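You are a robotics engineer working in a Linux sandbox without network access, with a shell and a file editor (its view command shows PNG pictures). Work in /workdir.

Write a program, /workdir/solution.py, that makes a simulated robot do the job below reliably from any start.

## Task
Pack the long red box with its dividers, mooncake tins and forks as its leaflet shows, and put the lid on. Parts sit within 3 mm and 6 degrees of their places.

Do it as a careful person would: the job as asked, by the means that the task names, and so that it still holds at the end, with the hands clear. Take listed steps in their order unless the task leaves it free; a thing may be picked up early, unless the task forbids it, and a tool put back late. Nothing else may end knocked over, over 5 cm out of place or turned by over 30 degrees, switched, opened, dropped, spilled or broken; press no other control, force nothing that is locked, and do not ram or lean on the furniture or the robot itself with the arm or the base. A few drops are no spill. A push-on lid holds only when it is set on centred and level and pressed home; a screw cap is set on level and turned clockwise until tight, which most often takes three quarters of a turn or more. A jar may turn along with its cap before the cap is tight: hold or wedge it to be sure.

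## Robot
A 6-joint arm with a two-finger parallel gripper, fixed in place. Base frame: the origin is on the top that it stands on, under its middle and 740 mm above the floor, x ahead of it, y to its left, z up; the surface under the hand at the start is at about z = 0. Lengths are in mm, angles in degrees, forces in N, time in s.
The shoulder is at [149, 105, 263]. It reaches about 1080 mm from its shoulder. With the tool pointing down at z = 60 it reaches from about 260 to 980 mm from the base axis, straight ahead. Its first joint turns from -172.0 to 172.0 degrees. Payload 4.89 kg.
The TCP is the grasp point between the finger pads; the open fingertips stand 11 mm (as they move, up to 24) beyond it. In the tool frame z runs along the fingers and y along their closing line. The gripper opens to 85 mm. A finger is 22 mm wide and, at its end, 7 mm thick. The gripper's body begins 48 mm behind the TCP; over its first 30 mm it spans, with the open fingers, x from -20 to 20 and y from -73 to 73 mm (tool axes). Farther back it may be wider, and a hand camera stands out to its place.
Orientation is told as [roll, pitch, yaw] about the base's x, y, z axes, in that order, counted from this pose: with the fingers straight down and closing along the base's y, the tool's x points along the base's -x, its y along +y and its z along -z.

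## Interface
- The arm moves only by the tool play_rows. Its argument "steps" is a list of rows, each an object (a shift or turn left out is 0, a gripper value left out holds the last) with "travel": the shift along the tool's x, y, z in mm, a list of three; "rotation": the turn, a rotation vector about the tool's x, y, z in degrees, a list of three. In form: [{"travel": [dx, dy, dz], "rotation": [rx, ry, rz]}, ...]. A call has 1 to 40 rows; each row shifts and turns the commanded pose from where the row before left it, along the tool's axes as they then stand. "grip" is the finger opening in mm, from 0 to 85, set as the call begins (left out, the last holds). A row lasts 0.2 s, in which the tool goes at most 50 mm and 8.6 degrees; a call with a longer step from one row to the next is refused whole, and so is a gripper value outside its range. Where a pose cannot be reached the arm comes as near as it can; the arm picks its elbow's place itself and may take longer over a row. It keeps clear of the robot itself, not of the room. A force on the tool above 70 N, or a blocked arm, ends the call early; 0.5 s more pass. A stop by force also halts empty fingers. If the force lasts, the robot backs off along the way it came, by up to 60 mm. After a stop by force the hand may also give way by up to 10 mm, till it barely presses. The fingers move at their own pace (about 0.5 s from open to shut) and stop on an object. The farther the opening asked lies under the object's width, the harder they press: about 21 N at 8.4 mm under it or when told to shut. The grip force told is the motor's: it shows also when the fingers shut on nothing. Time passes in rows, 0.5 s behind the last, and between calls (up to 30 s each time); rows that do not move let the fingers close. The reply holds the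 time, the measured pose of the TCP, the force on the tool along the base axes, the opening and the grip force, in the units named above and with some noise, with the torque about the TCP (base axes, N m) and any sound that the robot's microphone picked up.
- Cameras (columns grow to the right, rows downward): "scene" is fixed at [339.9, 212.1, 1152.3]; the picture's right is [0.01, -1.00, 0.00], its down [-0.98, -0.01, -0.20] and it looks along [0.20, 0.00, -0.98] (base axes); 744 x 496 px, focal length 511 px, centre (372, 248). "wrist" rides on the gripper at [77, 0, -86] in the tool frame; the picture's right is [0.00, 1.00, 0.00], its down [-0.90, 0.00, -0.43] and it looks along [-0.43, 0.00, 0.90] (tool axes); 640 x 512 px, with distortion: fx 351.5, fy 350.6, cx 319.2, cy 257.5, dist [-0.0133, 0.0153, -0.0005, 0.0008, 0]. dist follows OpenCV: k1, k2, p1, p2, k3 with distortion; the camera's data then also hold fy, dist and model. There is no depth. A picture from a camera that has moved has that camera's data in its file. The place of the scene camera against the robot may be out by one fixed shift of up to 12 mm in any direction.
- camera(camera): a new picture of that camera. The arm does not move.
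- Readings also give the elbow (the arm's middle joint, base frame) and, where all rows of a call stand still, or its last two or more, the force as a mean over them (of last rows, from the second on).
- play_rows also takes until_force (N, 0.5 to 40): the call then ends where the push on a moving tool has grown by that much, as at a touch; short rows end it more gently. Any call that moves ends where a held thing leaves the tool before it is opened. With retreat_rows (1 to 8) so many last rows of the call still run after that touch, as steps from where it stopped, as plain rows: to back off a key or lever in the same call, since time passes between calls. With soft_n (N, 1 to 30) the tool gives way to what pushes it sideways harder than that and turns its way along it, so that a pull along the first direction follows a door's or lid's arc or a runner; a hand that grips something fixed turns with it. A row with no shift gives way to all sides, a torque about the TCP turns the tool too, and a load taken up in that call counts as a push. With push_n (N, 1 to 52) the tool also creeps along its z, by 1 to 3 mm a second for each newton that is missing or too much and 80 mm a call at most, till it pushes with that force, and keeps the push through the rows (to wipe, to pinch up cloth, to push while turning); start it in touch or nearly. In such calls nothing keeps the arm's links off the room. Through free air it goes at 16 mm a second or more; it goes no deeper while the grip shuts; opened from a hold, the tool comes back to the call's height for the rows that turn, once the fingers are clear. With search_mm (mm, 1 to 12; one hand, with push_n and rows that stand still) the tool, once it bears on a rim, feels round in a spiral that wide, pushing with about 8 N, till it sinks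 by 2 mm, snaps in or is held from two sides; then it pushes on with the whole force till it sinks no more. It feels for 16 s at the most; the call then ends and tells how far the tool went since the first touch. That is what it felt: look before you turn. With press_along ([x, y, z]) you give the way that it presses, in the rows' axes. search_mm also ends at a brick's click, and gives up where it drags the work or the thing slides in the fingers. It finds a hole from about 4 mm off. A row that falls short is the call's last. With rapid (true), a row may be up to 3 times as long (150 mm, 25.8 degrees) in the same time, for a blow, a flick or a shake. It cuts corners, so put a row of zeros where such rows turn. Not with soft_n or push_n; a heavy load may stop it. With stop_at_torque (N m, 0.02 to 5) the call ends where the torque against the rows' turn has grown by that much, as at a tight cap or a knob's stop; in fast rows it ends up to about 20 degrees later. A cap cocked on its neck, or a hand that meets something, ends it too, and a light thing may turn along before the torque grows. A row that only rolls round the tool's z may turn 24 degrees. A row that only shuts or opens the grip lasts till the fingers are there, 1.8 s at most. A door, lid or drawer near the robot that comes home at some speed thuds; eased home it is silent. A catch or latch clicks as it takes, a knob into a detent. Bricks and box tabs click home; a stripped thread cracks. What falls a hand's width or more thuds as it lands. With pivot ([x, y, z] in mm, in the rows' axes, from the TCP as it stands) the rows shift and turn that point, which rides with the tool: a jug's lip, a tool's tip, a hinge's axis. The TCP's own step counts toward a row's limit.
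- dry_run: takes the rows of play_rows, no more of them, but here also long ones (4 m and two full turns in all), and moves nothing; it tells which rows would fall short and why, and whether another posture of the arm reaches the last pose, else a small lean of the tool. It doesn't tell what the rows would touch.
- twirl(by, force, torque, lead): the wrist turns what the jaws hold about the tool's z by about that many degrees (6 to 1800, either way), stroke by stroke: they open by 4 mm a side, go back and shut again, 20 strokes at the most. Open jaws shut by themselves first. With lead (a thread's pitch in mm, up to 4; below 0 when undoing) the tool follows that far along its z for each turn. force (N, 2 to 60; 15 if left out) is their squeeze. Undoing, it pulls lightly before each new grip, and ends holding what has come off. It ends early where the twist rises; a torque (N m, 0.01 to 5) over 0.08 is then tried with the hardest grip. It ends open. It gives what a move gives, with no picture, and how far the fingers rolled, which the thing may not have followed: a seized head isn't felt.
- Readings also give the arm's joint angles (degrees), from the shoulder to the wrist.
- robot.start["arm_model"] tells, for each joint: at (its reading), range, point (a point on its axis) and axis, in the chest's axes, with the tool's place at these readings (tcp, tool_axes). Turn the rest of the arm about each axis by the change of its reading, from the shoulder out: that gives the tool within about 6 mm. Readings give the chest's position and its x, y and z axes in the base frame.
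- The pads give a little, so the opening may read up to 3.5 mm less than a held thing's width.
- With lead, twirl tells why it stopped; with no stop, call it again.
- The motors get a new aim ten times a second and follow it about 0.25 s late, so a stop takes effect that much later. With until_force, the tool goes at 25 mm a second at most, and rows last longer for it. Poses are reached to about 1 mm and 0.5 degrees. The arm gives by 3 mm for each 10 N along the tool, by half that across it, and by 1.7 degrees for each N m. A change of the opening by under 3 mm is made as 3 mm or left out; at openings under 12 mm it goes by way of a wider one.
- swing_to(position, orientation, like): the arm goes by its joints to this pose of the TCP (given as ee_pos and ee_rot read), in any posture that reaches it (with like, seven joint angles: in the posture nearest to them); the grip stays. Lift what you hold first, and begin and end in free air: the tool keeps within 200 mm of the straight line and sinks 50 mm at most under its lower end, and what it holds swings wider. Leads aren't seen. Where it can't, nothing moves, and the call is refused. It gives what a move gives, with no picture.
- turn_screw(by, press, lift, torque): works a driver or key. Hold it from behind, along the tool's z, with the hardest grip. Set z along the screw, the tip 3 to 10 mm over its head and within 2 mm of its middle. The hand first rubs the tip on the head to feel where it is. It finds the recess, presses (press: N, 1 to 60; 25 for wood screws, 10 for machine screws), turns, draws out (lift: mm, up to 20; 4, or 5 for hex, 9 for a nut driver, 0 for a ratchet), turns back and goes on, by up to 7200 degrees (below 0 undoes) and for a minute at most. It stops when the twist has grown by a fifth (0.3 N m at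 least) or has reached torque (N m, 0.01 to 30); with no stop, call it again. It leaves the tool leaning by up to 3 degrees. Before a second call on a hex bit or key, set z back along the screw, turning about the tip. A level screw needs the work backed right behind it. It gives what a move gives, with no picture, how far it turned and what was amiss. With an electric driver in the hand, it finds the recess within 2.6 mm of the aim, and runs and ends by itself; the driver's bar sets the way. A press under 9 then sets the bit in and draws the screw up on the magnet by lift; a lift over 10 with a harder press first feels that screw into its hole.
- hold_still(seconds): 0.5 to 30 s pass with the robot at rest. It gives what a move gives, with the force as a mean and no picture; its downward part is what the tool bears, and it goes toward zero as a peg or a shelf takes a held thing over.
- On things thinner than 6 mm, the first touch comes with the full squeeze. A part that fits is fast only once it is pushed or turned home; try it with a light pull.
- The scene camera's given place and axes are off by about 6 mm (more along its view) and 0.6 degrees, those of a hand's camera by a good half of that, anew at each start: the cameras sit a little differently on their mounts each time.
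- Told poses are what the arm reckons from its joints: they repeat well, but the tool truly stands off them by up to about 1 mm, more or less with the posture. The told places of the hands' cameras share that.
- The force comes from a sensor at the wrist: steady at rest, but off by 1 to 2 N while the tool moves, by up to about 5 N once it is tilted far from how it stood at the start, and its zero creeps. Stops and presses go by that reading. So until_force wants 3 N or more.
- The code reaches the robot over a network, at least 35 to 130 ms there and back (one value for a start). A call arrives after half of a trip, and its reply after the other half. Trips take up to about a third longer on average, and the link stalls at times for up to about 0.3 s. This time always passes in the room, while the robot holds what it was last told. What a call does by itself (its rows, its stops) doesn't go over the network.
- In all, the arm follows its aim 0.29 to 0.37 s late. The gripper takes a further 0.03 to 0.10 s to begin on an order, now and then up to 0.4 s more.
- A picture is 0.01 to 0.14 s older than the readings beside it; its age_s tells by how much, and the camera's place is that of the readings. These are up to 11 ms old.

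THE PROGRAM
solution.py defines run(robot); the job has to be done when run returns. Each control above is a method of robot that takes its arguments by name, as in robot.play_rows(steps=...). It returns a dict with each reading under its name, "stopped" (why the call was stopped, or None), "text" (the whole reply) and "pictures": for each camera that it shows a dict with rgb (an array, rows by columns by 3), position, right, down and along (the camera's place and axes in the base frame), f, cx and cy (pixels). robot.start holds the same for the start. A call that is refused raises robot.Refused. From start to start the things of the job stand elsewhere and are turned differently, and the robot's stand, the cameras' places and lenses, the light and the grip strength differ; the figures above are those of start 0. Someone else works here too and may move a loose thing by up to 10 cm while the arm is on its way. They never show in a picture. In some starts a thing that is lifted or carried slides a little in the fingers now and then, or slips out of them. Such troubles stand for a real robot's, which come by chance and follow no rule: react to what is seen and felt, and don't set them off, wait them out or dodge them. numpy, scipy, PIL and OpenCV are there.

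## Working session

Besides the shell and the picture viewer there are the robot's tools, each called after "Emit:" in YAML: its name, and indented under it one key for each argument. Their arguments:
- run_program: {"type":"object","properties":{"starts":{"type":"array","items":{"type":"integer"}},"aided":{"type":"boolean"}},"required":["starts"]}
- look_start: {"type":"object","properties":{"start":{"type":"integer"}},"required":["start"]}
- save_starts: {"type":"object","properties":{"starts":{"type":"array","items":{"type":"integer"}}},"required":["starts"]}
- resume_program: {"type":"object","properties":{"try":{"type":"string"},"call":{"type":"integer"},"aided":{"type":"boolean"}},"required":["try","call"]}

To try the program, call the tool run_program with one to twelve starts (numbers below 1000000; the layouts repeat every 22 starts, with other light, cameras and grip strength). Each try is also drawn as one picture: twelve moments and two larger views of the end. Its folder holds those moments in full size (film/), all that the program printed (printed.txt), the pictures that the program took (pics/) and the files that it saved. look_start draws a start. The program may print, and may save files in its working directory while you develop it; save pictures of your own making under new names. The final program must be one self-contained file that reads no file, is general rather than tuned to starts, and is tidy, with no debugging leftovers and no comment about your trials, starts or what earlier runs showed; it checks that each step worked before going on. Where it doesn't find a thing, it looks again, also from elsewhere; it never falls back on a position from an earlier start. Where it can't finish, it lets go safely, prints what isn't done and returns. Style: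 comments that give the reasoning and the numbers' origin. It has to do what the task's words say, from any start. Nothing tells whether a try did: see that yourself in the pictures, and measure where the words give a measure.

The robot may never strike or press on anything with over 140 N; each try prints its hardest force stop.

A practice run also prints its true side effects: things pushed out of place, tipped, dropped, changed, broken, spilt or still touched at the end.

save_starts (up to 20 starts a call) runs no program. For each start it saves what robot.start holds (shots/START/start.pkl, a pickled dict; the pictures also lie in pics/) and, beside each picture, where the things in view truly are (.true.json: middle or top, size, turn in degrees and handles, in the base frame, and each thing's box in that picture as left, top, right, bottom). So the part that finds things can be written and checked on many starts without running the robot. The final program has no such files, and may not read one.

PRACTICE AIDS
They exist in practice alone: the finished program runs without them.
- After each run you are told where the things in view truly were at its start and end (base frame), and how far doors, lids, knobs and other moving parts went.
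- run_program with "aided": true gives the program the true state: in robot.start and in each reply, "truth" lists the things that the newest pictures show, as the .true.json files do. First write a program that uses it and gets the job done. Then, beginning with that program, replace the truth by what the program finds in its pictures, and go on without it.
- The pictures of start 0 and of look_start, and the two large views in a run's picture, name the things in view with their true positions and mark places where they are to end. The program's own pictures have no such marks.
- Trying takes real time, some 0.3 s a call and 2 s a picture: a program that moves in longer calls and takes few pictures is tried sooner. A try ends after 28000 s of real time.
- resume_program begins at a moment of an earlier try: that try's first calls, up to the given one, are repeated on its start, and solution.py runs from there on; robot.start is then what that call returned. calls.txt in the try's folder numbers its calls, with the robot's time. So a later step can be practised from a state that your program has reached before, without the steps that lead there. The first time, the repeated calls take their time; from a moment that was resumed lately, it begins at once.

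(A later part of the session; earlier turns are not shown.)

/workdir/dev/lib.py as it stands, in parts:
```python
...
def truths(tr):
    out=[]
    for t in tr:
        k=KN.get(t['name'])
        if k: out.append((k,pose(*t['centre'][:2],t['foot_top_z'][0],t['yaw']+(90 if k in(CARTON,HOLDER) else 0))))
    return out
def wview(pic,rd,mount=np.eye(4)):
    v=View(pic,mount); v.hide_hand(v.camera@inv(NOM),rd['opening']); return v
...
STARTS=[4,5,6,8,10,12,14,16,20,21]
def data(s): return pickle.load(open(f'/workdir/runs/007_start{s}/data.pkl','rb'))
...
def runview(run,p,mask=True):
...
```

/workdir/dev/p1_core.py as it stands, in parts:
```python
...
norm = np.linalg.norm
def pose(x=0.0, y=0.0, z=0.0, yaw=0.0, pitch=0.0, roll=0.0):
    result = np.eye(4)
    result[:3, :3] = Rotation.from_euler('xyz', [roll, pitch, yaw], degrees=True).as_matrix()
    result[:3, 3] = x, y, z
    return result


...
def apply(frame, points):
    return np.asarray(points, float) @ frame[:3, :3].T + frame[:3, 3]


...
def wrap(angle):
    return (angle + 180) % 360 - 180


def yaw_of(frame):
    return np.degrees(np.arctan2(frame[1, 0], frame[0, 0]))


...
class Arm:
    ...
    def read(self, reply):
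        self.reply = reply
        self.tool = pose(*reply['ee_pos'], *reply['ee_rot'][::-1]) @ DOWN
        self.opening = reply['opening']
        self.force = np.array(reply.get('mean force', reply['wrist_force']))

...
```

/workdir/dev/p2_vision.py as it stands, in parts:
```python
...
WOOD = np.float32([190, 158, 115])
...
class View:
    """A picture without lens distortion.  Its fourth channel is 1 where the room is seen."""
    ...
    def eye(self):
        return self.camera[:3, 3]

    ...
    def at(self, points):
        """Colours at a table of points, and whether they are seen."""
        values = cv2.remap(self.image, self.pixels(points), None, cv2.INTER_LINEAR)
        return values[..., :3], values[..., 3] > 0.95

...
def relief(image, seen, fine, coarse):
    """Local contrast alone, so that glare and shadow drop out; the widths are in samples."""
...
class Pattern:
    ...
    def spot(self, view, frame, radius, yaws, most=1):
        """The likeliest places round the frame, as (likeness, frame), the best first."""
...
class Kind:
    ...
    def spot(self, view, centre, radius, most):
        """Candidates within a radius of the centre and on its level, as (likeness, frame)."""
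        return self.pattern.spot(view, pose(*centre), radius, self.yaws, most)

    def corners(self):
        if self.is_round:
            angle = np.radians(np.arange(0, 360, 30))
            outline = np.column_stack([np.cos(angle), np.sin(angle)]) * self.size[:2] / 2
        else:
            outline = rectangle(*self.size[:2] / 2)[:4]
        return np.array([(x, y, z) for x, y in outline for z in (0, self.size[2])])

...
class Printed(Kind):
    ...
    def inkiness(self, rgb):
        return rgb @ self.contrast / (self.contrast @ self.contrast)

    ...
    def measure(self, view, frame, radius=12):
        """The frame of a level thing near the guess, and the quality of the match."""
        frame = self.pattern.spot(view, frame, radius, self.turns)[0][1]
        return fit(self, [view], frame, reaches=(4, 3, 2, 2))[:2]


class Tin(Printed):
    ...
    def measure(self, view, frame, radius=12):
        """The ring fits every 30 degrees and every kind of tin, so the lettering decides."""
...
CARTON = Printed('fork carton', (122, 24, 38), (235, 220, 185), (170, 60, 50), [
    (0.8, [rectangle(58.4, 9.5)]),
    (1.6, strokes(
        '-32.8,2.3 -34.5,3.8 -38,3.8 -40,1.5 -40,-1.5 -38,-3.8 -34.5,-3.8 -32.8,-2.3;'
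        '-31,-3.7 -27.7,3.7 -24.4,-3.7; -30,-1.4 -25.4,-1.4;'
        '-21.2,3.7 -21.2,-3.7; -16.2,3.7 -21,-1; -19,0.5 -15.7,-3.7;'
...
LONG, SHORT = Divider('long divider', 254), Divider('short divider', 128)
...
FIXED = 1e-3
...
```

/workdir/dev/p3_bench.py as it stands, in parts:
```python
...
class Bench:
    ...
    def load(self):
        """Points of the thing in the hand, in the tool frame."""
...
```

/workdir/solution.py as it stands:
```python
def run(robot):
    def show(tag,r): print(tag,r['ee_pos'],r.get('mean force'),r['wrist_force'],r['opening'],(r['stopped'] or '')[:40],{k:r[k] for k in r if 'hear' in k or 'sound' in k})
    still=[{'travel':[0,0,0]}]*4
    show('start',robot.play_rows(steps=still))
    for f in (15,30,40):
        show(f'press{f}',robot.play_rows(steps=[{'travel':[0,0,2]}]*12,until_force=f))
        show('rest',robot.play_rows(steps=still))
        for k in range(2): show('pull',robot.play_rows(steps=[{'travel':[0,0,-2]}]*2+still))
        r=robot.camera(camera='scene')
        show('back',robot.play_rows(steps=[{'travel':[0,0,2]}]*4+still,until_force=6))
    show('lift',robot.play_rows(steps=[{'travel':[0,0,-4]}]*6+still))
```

```bash
cd /workdir/dev
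cat > t4.py <<'E'
from lib import *
import re
V=[]
for s in range(4):
    run=f'013_start{s}'; t={0:pose(355,-6,0,6),1:pose(403,126,0,-56),2:pose(287,-125,9,-52),3:pose(377,182,0,225)}[s]
    txt=open(f'/workdir/runs/{run}/log.txt').read().split('calibrate')[0]
    for p in list(map(int,re.findall(r'camera wrist p(\d+)',txt)))[::3]: V.append((runview(run,p)[0],t))
for s in STARTS:
    d=data(s); T=truths(d['start']['truth']+[t for sh in d['shots'] for t in sh['truth']])
    for sh in d['shots'][:3]: V.append((wview(sh['pic'],sh['reading']),[f for k,f in T if k is CARTON][0]))
base=CARTON.contrast.copy()
for name,ch in (('dark',base),('nowood',base-WOOD*(base@WOOD)/(WOOD@WOOD)),('half',base-.8*WOOD*(base@WOOD)/(WOOD@WOOD)),('RG',np.float32([1,-1.1,0]))):
    ch=np.float32(ch/(ch@base)); CARTON.inkiness=lambda rgb:rgb@ch
    tr=[];fa=[];vis=0
    for v,t in V:
        c=v.eye-v.camera[:3,2]*v.eye[2]/v.camera[2,2]
        vis+=bool(v.at(apply(t,[CARTON.corners()]))[1].all() and norm(t[:2,3]-c[:2])<420)
        for l,f in CARTON.spot(v,(*c[:2],0),420,3):
            g,q=CARTON.measure(v,f); ok=norm(g[:2,3]-t[:2,3])<15 and abs(wrap(yaw_of(g)-yaw_of(t)))<5
            (tr if ok else fa).append((l,q))
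    tr,fa=np.array(tr),np.array(fa)
    print(name,'visible',vis,'true',len(tr),'l',np.percentile(tr[:,0],[0,20,50]),'q',np.percentile(tr[:,1],[0,20,50]),'false l',np.percentile(fa[:,0],[50,95,100]),'q',np.percentile(fa[:,1],[50,95,100]))
E
python t4.py
```

```text
dark visible 18 true 11 l [0.47 0.5  0.52] q [0.83 0.86 0.92] false l [0.52 0.56 0.58] q [0.57 0.62 0.69]
nowood visible 18 true 21 l [0.49 0.57 0.58] q [0.84 0.9  0.93] false l [0.44 0.49 0.51] q [0.53 0.6  0.7 ]
half visible 18 true 18 l [0.5  0.51 0.53] q [0.84 0.89 0.93] false l [0.49 0.53 0.54] q [0.57 0.62 0.7 ]
RG visible 18 true 21 l [0.53 0.58 0.67] q [0.86 0.9  0.92] false l [0.44 0.5  0.52] q [0.53 0.6  0.75]
```

```bash
cd /workdir/dev; python - <<'E'
s=open('t4.py').read()
a=s.index("for name,ch in")
s=s[:a]+'''SC=[]
for s in range(22):
    st=pickle.load(open(f'/workdir/shots/{s}/start.pkl','rb')); T=truths((lambda j: j['things'] if isinstance(j,dict) and 'things' in j else j)(json.load(open(glob.glob(f'/workdir/shots/{s}/pics/*scene.true.json')[0]))))
    t=[f for k,f in T if k is CARTON]
    if t: SC.append((View(st['pictures']['scene']),t[0]))
for name,ch,k in (('nowood',base-WOOD*(base@WOOD)/(WOOD@WOOD),.3),('RG',np.float32([1,-1.1,0]),.5),('RG',np.float32([1,-1.1,0]),.3),('RG',np.float32([1,-1.2,0]),.2),('dark',base,.15)):
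    ch=np.float32(ch/(ch@base)); CARTON.inkiness=lambda rgb:rgb@ch
    CARTON.pattern.features=lambda rgb,seen: relief(k*CARTON.inkiness(rgb),seen,.8,3)
    tr=[];fa=[]
    for v,t in V:
        c=v.eye-v.camera[:3,2]*v.eye[2]/v.camera[2,2]
        for l,f in CARTON.spot(v,(*c[:2],0),420,3):
            g,q=CARTON.measure(v,f); ok=norm(g[:2,3]-t[:2,3])<15 and abs(wrap(yaw_of(g)-yaw_of(t)))<5
            (tr if ok else fa).append((l,q))
    tr,fa=np.array(tr),np.array(fa)
    hit=[]
    for v,t in SC:
        c=v.eye-v.camera[:3,2]*v.eye[2]/v.camera[2,2]
        H=CARTON.spot(v,(*c[:2],0),700,3); hit.append([i for i,(l,f) in enumerate(H) if norm(f[:2,3]-t[:2,3])<40][:1] or [-1])
    print(name,k,'true',len(tr),'l',np.percentile(tr[:,0],[0,20,50]),'q',np.percentile(tr[:,1],[0,20,50]),'false l',np.percentile(fa[:,0],[50,95,100]),'q',np.percentile(fa[:,1],[50,95,100]),'scene rank',np.ravel(hit))
'''
open('t4.py','w').write(s)
E
python t4.py
```

```text
nowood 0.3 true 21 l [0.48 0.57 0.59] q [0.84 0.9  0.93] false l [0.41 0.46 0.51] q [0.53 0.59 0.65] scene rank [1 0 0 0 0 0 0 0 0 0 0 0 0 0 0 0 0 0 2 0 0 0]
RG 0.5 true 21 l [0.53 0.59 0.66] q [0.86 0.9  0.92] false l [0.43 0.5  0.51] q [0.54 0.59 0.7 ] scene rank [ 0  0  0  0  0  0  0  0  0  0  0  0  0  0  0  0 -1  0 -1  0  0  0]
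RG 0.3 true 21 l [0.52 0.58 0.64] q [0.86 0.9  0.92] false l [0.41 0.49 0.51] q [0.54 0.59 0.63] scene rank [ 0  0  0  0  0  0  0  0  0  0  0  0  0  0  0  0 -1  0  1  0  0  0]
RG 0.2 true 21 l [0.47 0.55 0.58] q [0.86 0.9  0.92] false l [0.39 0.47 0.51] q [0.54 0.59 0.63] scene rank [ 0  0  0  0  0  0  0  0  0  0  0  0  0  0  0  0 -1  0  1  0  0  0]
dark 0.15 true 19 l [0.38 0.42 0.46] q [0.83 0.88 0.92] false l [0.37 0.43 0.46] q [0.52 0.63 0.7 ] scene rank [-1  0  0  1  1  0  0 -1  0  0  0 -1  0 -1  2  0  0  0 -1  0 -1  0]
```

```bash
cd /workdir/dev && ./build.sh; wc -l p*.py; cat build.sh; cat p1_core.py
```

```text
1685 ../solution.py
  416 p1_core.py
  578 p2_vision.py
  323 p3_bench.py
  305 p4_job.py
   63 p9_debug.py
 1685 total
#!/bin/bash
cd /workdir/dev
cat p1_core.py p2_vision.py p3_bench.py p4_job.py > ../solution.py
[ "$1" = final ] || cat p9_debug.py >> ../solution.py
python -c "import ast;ast.parse(open('../solution.py').read())" && python -m pyflakes ../solution.py 2>/dev/null; wc -l ../solution.py
"""Pack the mooncake gift box as its leaflet shows, and put the lid on.

The leaflet's steps: long divider, three short dividers, gold and red tins,
blue and green tins, fork carton, lid.  Every part goes through one cycle:
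look at it from close by, grip it, measure how it sits in the fingers, measure
the box, lower the part under a force guard, let go, and measure where it
stands.  A part that is not in its place goes through the cycle again.

Lengths are in mm, angles in degrees, forces in N.  Poses are 4 x 4 matrices in
the robot's base frame, where the table top is z = 0.  A thing's own frame lies
in the middle of its underside, with x along its length or its lettering.
"""
import itertools

import cv2
import numpy as np
from scipy.ndimage import gaussian_filter1d, minimum_filter1d
from scipy.sparse.csgraph import connected_components
from scipy.spatial import ConvexHull, cKDTree
from scipy.spatial.transform import Rotation


class Trouble(Exception):
    """A step did not work; the caller looks again and retries."""


# --------------------------------------------------------------------------
# Poses
# --------------------------------------------------------------------------

inv = np.linalg.inv
norm = np.linalg.norm


def pose(x=0.0, y=0.0, z=0.0, yaw=0.0, pitch=0.0, roll=0.0):
    result = np.eye(4)
    result[:3, :3] = Rotation.from_euler('xyz', [roll, pitch, yaw], degrees=True).as_matrix()
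    result[:3, 3] = x, y, z
    return result


# The tool with its fingers straight down, closing along y.
DOWN = pose(pitch=180)


def apply(frame, points):
    return np.asarray(points, float) @ frame[:3, :3].T + frame[:3, 3]


def shifted(frame, x=0.0, y=0.0, z=0.0):
    """The frame moved along the base axes."""
    result = frame.copy()
    result[..., :3, 3] += x, y, z
    return result


def wrap(angle):
    return (angle + 180) % 360 - 180


def yaw_of(frame):
    return np.degrees(np.arctan2(frame[1, 0], frame[0, 0]))


def tilt_of(frame):
    return np.degrees(np.arccos(np.clip(frame[2, 2], -1, 1)))


def gap(a, b):
    """Distance and angle between two poses."""
    turn = Rotation.from_matrix(a[:3, :3].T @ b[:3, :3]).magnitude()
    return norm(a[:3, 3] - b[:3, 3]), np.degrees(turn)


def line(a, b, step):
    """Poses from a (left out) to b, at most step mm and step / 6 degrees apart."""
    distance, angle = gap(a, b)
    count = max(1, int(np.ceil(max(distance, 6 * angle) / step)))
    share = np.arange(1, count + 1)[:, None] / count
    turn = Rotation.from_matrix(a[:3, :3].T @ b[:3, :3]).as_rotvec()
    poses = np.tile(np.eye(4), (count, 1, 1))
    poses[:, :3, :3] = a[:3, :3] @ Rotation.from_rotvec(share * turn).as_matrix()
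    poses[:, :3, 3] = a[:3, 3] + share * (b[:3, 3] - a[:3, 3])
    return poses


# --------------------------------------------------------------------------
# The arm's geometry
# --------------------------------------------------------------------------

class Kinematics:
    """Closed-form kinematics of the arm in the posture that it starts in.

    Shoulder, elbow and first wrist joint turn about parallel axes, so they form
    a planar chain; the hand hangs at a fixed offset to the left of that plane.
    """

    # The arm meets itself once the elbow is bent by 160 degrees (dry_run), and
    # below 12 degrees it is so nearly stretched that small steps swing it widely.
    ELBOW = (12, 156)
    MAST = np.array([-85, -169])    # the axis of the robot's own mast

    def __init__(self, start):
        model = start['arm_model']
        point = np.array(model['point']) + start['chest position']
        left, across = np.array(model['axis'][1]), np.array(model['axis'][5])
        wrist = point[5] + across * ((point[6] - point[5]) @ across)

        def in_plane(a, b):
            return norm(np.cross(point[b] - point[a], left))

        self.origin = point[0]
        self.upper, self.fore = in_plane(1, 3), in_plane(3, 4)
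        self.link = norm(wrist - point[5])
        self.offset = (wrist - point[0]) @ left
        self.hand = norm(np.array(model['tcp']) + start['chest position'] - wrist)
        self.limits = np.delete(np.array(model['range']), 2, axis=0) + [3, -3]
        self.limits[2] = self.ELBOW

    @staticmethod
    def plane(q1):
        """Unit vectors ahead in the arm's plane and to the left of it."""
        cos, sin = np.cos(q1), np.sin(q1)
        return np.stack([cos, sin, 0 * q1], -1), np.stack([-sin, cos, 0 * q1], -1)

    def joints(self, tools):
        """Joint angles for an array of tool poses; NaN where out of reach."""
        axis_x, axis_z = tools[:, :3, 0], tools[:, :3, 2]
        wrist = tools[:, :3, 3] - self.hand * axis_z - self.origin
        with np.errstate(invalid='ignore'):
            q1 = (np.arctan2(wrist[:, 1], wrist[:, 0])
                  - np.arcsin(self.offset / norm(wrist[:, :2], axis=1)))
            ahead, left = self.plane(q1)
            link = np.cross(axis_z, left)
            link /= norm(link, axis=1)[:, None]
            end = wrist - self.link * link
            reach, rise = (end * ahead).sum(1), end[:, 2]
            q3 = np.arccos((reach ** 2 + rise ** 2 - self.upper ** 2 - self.fore ** 2)
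                           / (2 * self.upper * self.fore))
            q2 = np.arctan2(reach, rise) - np.arctan2(self.fore * np.sin(q3),
                                                      self.upper + self.fore * np.cos(q3))
            q4 = q2 + q3 + np.arctan2(link[:, 2], (link * ahead).sum(1))
            q5 = np.arccos((axis_z * left).sum(1))
            q6 = np.arctan2(-(axis_x * np.cross(axis_z, link)).sum(1), -(axis_x * link).sum(1))
            q = np.degrees(np.stack([q1, q2, q3, q4, q5, q6], 1))
            # 90 mm keeps the wrist housing in front of the base column.
            good = ((q >= self.limits[:, 0]) & (q <= self.limits[:, 1])).all(1) & (reach > 90)
        q[~good | self.meets_mast(q)] = np.nan
        return q

    def meets_mast(self, q):
        """The distances are where dry_run refuses; the forearm is thickest at its ends."""
        elbow, end, _, left = self.chain(q)
        share = np.linspace(0, 1, 11)
        forearm = elbow[:, None, :2] + share[:, None] * (end - elbow)[:, None, :2]
        least = np.interp(share, (0.2, 0.3, 0.6, 0.7), (87, 70, 70, 94))
        return ((norm(forearm - self.MAST, axis=2) < least).any(1)
                | (norm((elbow + 60 * left)[:, :2] - self.MAST, axis=1) < 112))

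    def chain(self, q):
        """Elbow, forearm's end, wrist link's direction and the plane's left."""
        q = np.radians(q)
        ahead, left = self.plane(q[:, 0])

        def along(angle):
            return ahead * np.sin(angle)[:, None] + np.outer(np.cos(angle), [0, 0, 1])

        elbow = self.origin + self.upper * along(q[:, 1])
        end = elbow + self.fore * along(q[:, 1] + q[:, 2])
        return elbow, end, along(np.pi / 2 + q[:, 1] + q[:, 2] - q[:, 3]), left

    def tools(self, q):
        """Tool poses for an array of joint angles."""
        _, end, link, left = self.chain(q)
        q5, q6 = np.radians(q[:, 4:5]), np.radians(q[:, 5:6])
        axis_z = left * np.cos(q5) + np.cross(left, link) * np.sin(q5)
        axis_x = -link * np.cos(q6) - np.cross(axis_z, link) * np.sin(q6)
        tcp = end + self.offset * left + self.link * link + self.hand * axis_z
        poses = np.tile(np.eye(4), (len(q), 1, 1))
        poses[:, :3] = np.stack([axis_x, np.cross(axis_z, axis_x), axis_z, tcp], 2)
        return poses

    def radius(self, point):
        return norm(np.asarray(point)[:2] - self.origin[:2])


def fingertip(opening):
    """How far the fingertips stand beyond the TCP.

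    Each finger swings on a 57.5 mm link, which gives the 11 mm told for the
    open hand and the 24 mm at which shut fingers touch the table.
    """
    return np.sqrt(57.5 ** 2 - (opening / 2 - 5.5) ** 2) - 33


def hand_spheres(opening):
    """The hand as spheres (x, y, z, radius) in the tool frame.

    The fingers are traced closely, as they work next to other things.  The
    rest is measured in scene pictures and has about 5 mm to spare.
    """
    half, tip = opening / 2, fingertip(opening)
    knee = np.array([56 + opening * 0.07, -64 - opening * 0.28])
    knuckle = np.array([half + 25, tip - 51])
    outline = [(half + 1, tip - 1, 1), (half + 6, tip - 1, 1), (half + 6, tip - 9, 4),
               (half + 8, tip - 19, 6), (half + 10, tip - 30, 6), (half + 15, tip - 41, 8),
               (*knuckle, 9), (*(knuckle + knee) / 2, 9), (*knee, 10)]
    fingers = [(x * (11 - min(radius, 4)), side * y, z, radius)
               for y, z, radius in outline for side in (-1, 1) for x in (-1, 0, 1)]
    body = [(0, 0, z, 44) for z in (-100, -135, -170, -205)]
    return np.array(fingers + body + [(0, 0, -242, 58), (83, 0, -97, 27), (55, 0, -108, 16),
                                      (-44, 0, -100, 32)], float)


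class Solid:
    """An obstacle: a block, or a cylinder about its z, that stands on its frame."""

    def __init__(self, frame, size, is_round=False):
        self.into = inv(frame)
        self.half = np.array(size, float) / 2
        self.is_round = is_round

    def distance(self, points):
        local = np.abs(apply(self.into, points) - [0, 0, self.half[2]])
        if self.is_round:
            out = np.stack([norm(local[..., :2], axis=-1), local[..., 2]], -1) - self.half[1:]
        else:
            out = local - self.half
        return norm(np.maximum(out, 0), axis=-1) + np.minimum(out.max(-1), 0)

    def hides(self, eye, points):
        """Which points lie behind the solid's block, or within a millimetre of that."""
        middle = np.array([0, 0, self.half[2]])
        return is_blocked(apply(self.into, eye) - middle, apply(self.into, points) - middle,
                          -self.half - 1, self.half + 1)[1]


# The table, and the robot's own plate, base column and mast as the scene camera shows them.
FIXED_SOLIDS = [Solid(pose(z=-100), (4000, 4000, 100)),
                Solid(pose(28, -38, 60), (275, 355, 45)),
                Solid(pose(60, 0, 100), (160, 160, 240), True),
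                Solid(pose(*Kinematics.MAST, 100), (90, 90, 1200), True)]


def clearance(kin, tools, opening, solids, load=None):
    """Least distance from the arm, hand and load to the solids, for each tool pose.

    It is minus infinity for a pose out of reach.  load holds points of a carried
    thing in the tool frame.
    """
    q = kin.joints(tools)
    reachable = ~np.isnan(q[:, 0])
    result = np.full(len(tools), -np.inf)
    if not reachable.any():
        return result
    tools = tools[reachable]
    spheres = hand_spheres(opening)
    if load is not None:
        spheres = np.vstack([spheres, np.column_stack([load, np.zeros(len(load))])])
    hand = spheres[:, :3] @ tools[:, :3, :3].transpose(0, 2, 1) + tools[:, None, :3, 3]
    elbow, end, _, left = kin.chain(q[reachable])
    # The forearm and the two wrist housings are about 45 mm in radius; 58 leaves a margin.
    links = np.stack([end + (elbow - end) * share for share in (0, 0.2, 0.4, 0.6, 0.8)]
                     + [end + left * side for side in (-20, 65, kin.offset)], 1)
    least = np.min([(solid.distance(hand) - spheres[:, 3]).min(1)
                    for solid in FIXED_SOLIDS + solids], 0)
    for solid in FIXED_SOLIDS[:1] + solids:
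        least = np.minimum(least, solid.distance(links).min(1) - 58)
    # The upper arm (radius 62) runs beside the plane, on the same side as the hand.
    upper = (elbow - kin.origin)[:, None]
    away = hand - (kin.origin + kin.offset * left)[:, None]
    share = np.clip((away * upper).sum(2, keepdims=True) / kin.upper ** 2, 0, 1)
    own = (norm(away - share * upper, axis=2) - spheres[:, 3]).min(1) - 62
    result[reachable] = np.minimum(least, own)
    return result


# --------------------------------------------------------------------------
# Moving
# --------------------------------------------------------------------------

class Arm:
    """Moves the tool.  Rows always start from the measured pose, so errors don't add up."""

    FAST = 45           # mm a row; the limits are 50 mm and 8.6 degrees
    TOUCH = 6.0         # N; the moving sensor's noise reaches 4 N
    MARGIN = 12         # mm kept from everything while travelling

    def __init__(self, robot):
        self.robot = robot
        self.kin = Kinematics(robot.start)
        self.read(robot.start)

    def read(self, reply):
        self.reply = reply
        self.tool = pose(*reply['ee_pos'], *reply['ee_rot'][::-1]) @ DOWN
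        self.opening = reply['opening']
        self.force = np.array(reply.get('mean force', reply['wrist_force']))

    def play(self, poses, rest=2, **options):
        """Runs through the poses and rests; tells whether the call was stopped early.

        Two still rows let the lagging arm settle, which pictures need.
        """
        rows, last = [], self.tool
        for target in poses:
            step = inv(last) @ target
            rows.append({'travel': step[:3, 3].tolist(),
                         'rotation': Rotation.from_matrix(step[:3, :3]).as_rotvec(degrees=True).tolist()})
            last = target
        rows += [{'travel': [0, 0, 0]}] * rest
        for first in range(0, len(rows), 40):
            self.read(self.robot.play_rows(steps=rows[first:first + 40], **options))
            if self.reply['stopped']:
                return True
        return False

    def grip(self, opening):
        self.play([], rest=3, grip=float(opening))

    def move(self, goal, step=15):
        """A straight move through free air."""
        if self.play(line(self.tool, goal, step)) or gap(self.tool, goal)[0] > 6:
            raise Trouble(f"a move ended early: {self.reply['stopped'] or 'out of reach'}")

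    def settle(self, goal):
        """Moves to the goal and takes out the millimetre that a move may miss by."""
        for _ in range(4):
            distance, angle = gap(self.tool, goal)
            if distance < 0.3 and angle < 0.17:
                break
            self.move(goal, 10)

    def feel(self, goal, step, limit=TOUCH):
        """Moves straight until something pushes back; tells whether it got to the goal.

        The force stop also trips on noise.  That happens anywhere, whereas a real
        obstacle stops the tool twice at the same place.
        """
        stopped_at = None
        while self.play(line(self.tool, goal, step), until_force=limit):
            if 'as much as was asked' not in self.reply['stopped']:
                raise Trouble(f"a guarded move ended: {self.reply['stopped']}")
            if gap(self.tool, goal)[0] < 2.5:
                break
            if stopped_at is not None and gap(self.tool, stopped_at)[0] < 1.5:
                return False
            stopped_at = self.tool
        return True

    def raised(self, tool, height):
        """The pose lifted to that height, and drawn in or out as far as reach requires."""
        out = tool[:2, 3] - self.kin.origin[:2]
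        lift = max(0, height - tool[2, 3])
        for share in (0, 0.3, -0.3, 0.7, -0.7, 1.2):
            lifted = shifted(tool, *(-share * lift * out / norm(out)), lift)
            if not np.isnan(self.kin.joints(lifted[None])).any():
                return lifted
        return None

    def crossing(self, a, b, bow):
        """Poses from a to b, turned as the joints would, which avoids the wrist's end stops.

        With bow 0 the TCP goes straight; with 1 it follows the joints' arc round the base.
        """
        ends = self.kin.joints(np.array([a, b]))
        count = max(1, int(gap(a, b)[0] / self.FAST))
        while True:
            share = np.linspace(0, 1, count + 1)[:, None]
            poses = self.kin.tools(ends[0] + share * (ends[1] - ends[0]))
            straight = a[:3, 3] + share * (b[:3, 3] - a[:3, 3])
            poses[:, :3, 3] = straight + [bow, bow, 0] * (poses[:, :3, 3] - straight)
            longest = (np.array([gap(p, n) for p, n in zip(poses, poses[1:])]) / [self.FAST, 8]).max()
            if longest <= 1:
                return poses[1:]
            count = int(count * longest) + 1

    def route(self, goal, solids, load=None):
        """The lowest clear way up, across and down to the goal, or None.

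        Low is best: a thing that slips out then has the least way to fall.
        """
        start = self.tool

        def room(poses):
            return clearance(self.kin, poses, max(self.opening, 0), solids, load)

        # Where an end lies closer to something than the margin, the way only must not get worse.
        need = np.minimum(room(np.array([start, goal])) - 1, self.MARGIN)
        for height in np.arange(min(start[2, 3], goal[2, 3]), 520, 15):
            a, b = self.raised(start, height), self.raised(goal, height)
            if a is None or b is None:
                continue
            up, down = line(start, a, 25), line(b, goal, 25)
            if room(up).min() < need[0] or room(down).min() < need[1]:
                continue
            # Only a short crossing may be as tight as its ends.
            least = max(need.min(), 1) if gap(a, b)[0] < 60 else self.MARGIN
            for bow in (0, 0.5, 1):
                across = self.crossing(a, b, bow)
                between = np.concatenate([line(p, n, 15) for p, n in zip([a, *across], across)])
                if room(between).min() >= least:
                    # Each leg's last pose is repeated, as the lagging arm would cut the corner.
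                    legs = (start, up), (a, across), (b, down)
                    return [p for first, leg in legs if max(gap(first, leg[-1])) > 0.05 or len(leg) > 1
                            for p in (*leg, leg[-1])]
        return None

    def travel(self, goal, solids, load=None):
        way = self.route(goal, solids, load)
        if way is None:
            raise Trouble('there is no clear way for the arm')
        if self.play(way, rest=1) or gap(self.tool, goal)[0] > 10:
            raise Trouble(f"a move ended early: {self.reply['stopped'] or 'out of reach'}")
```

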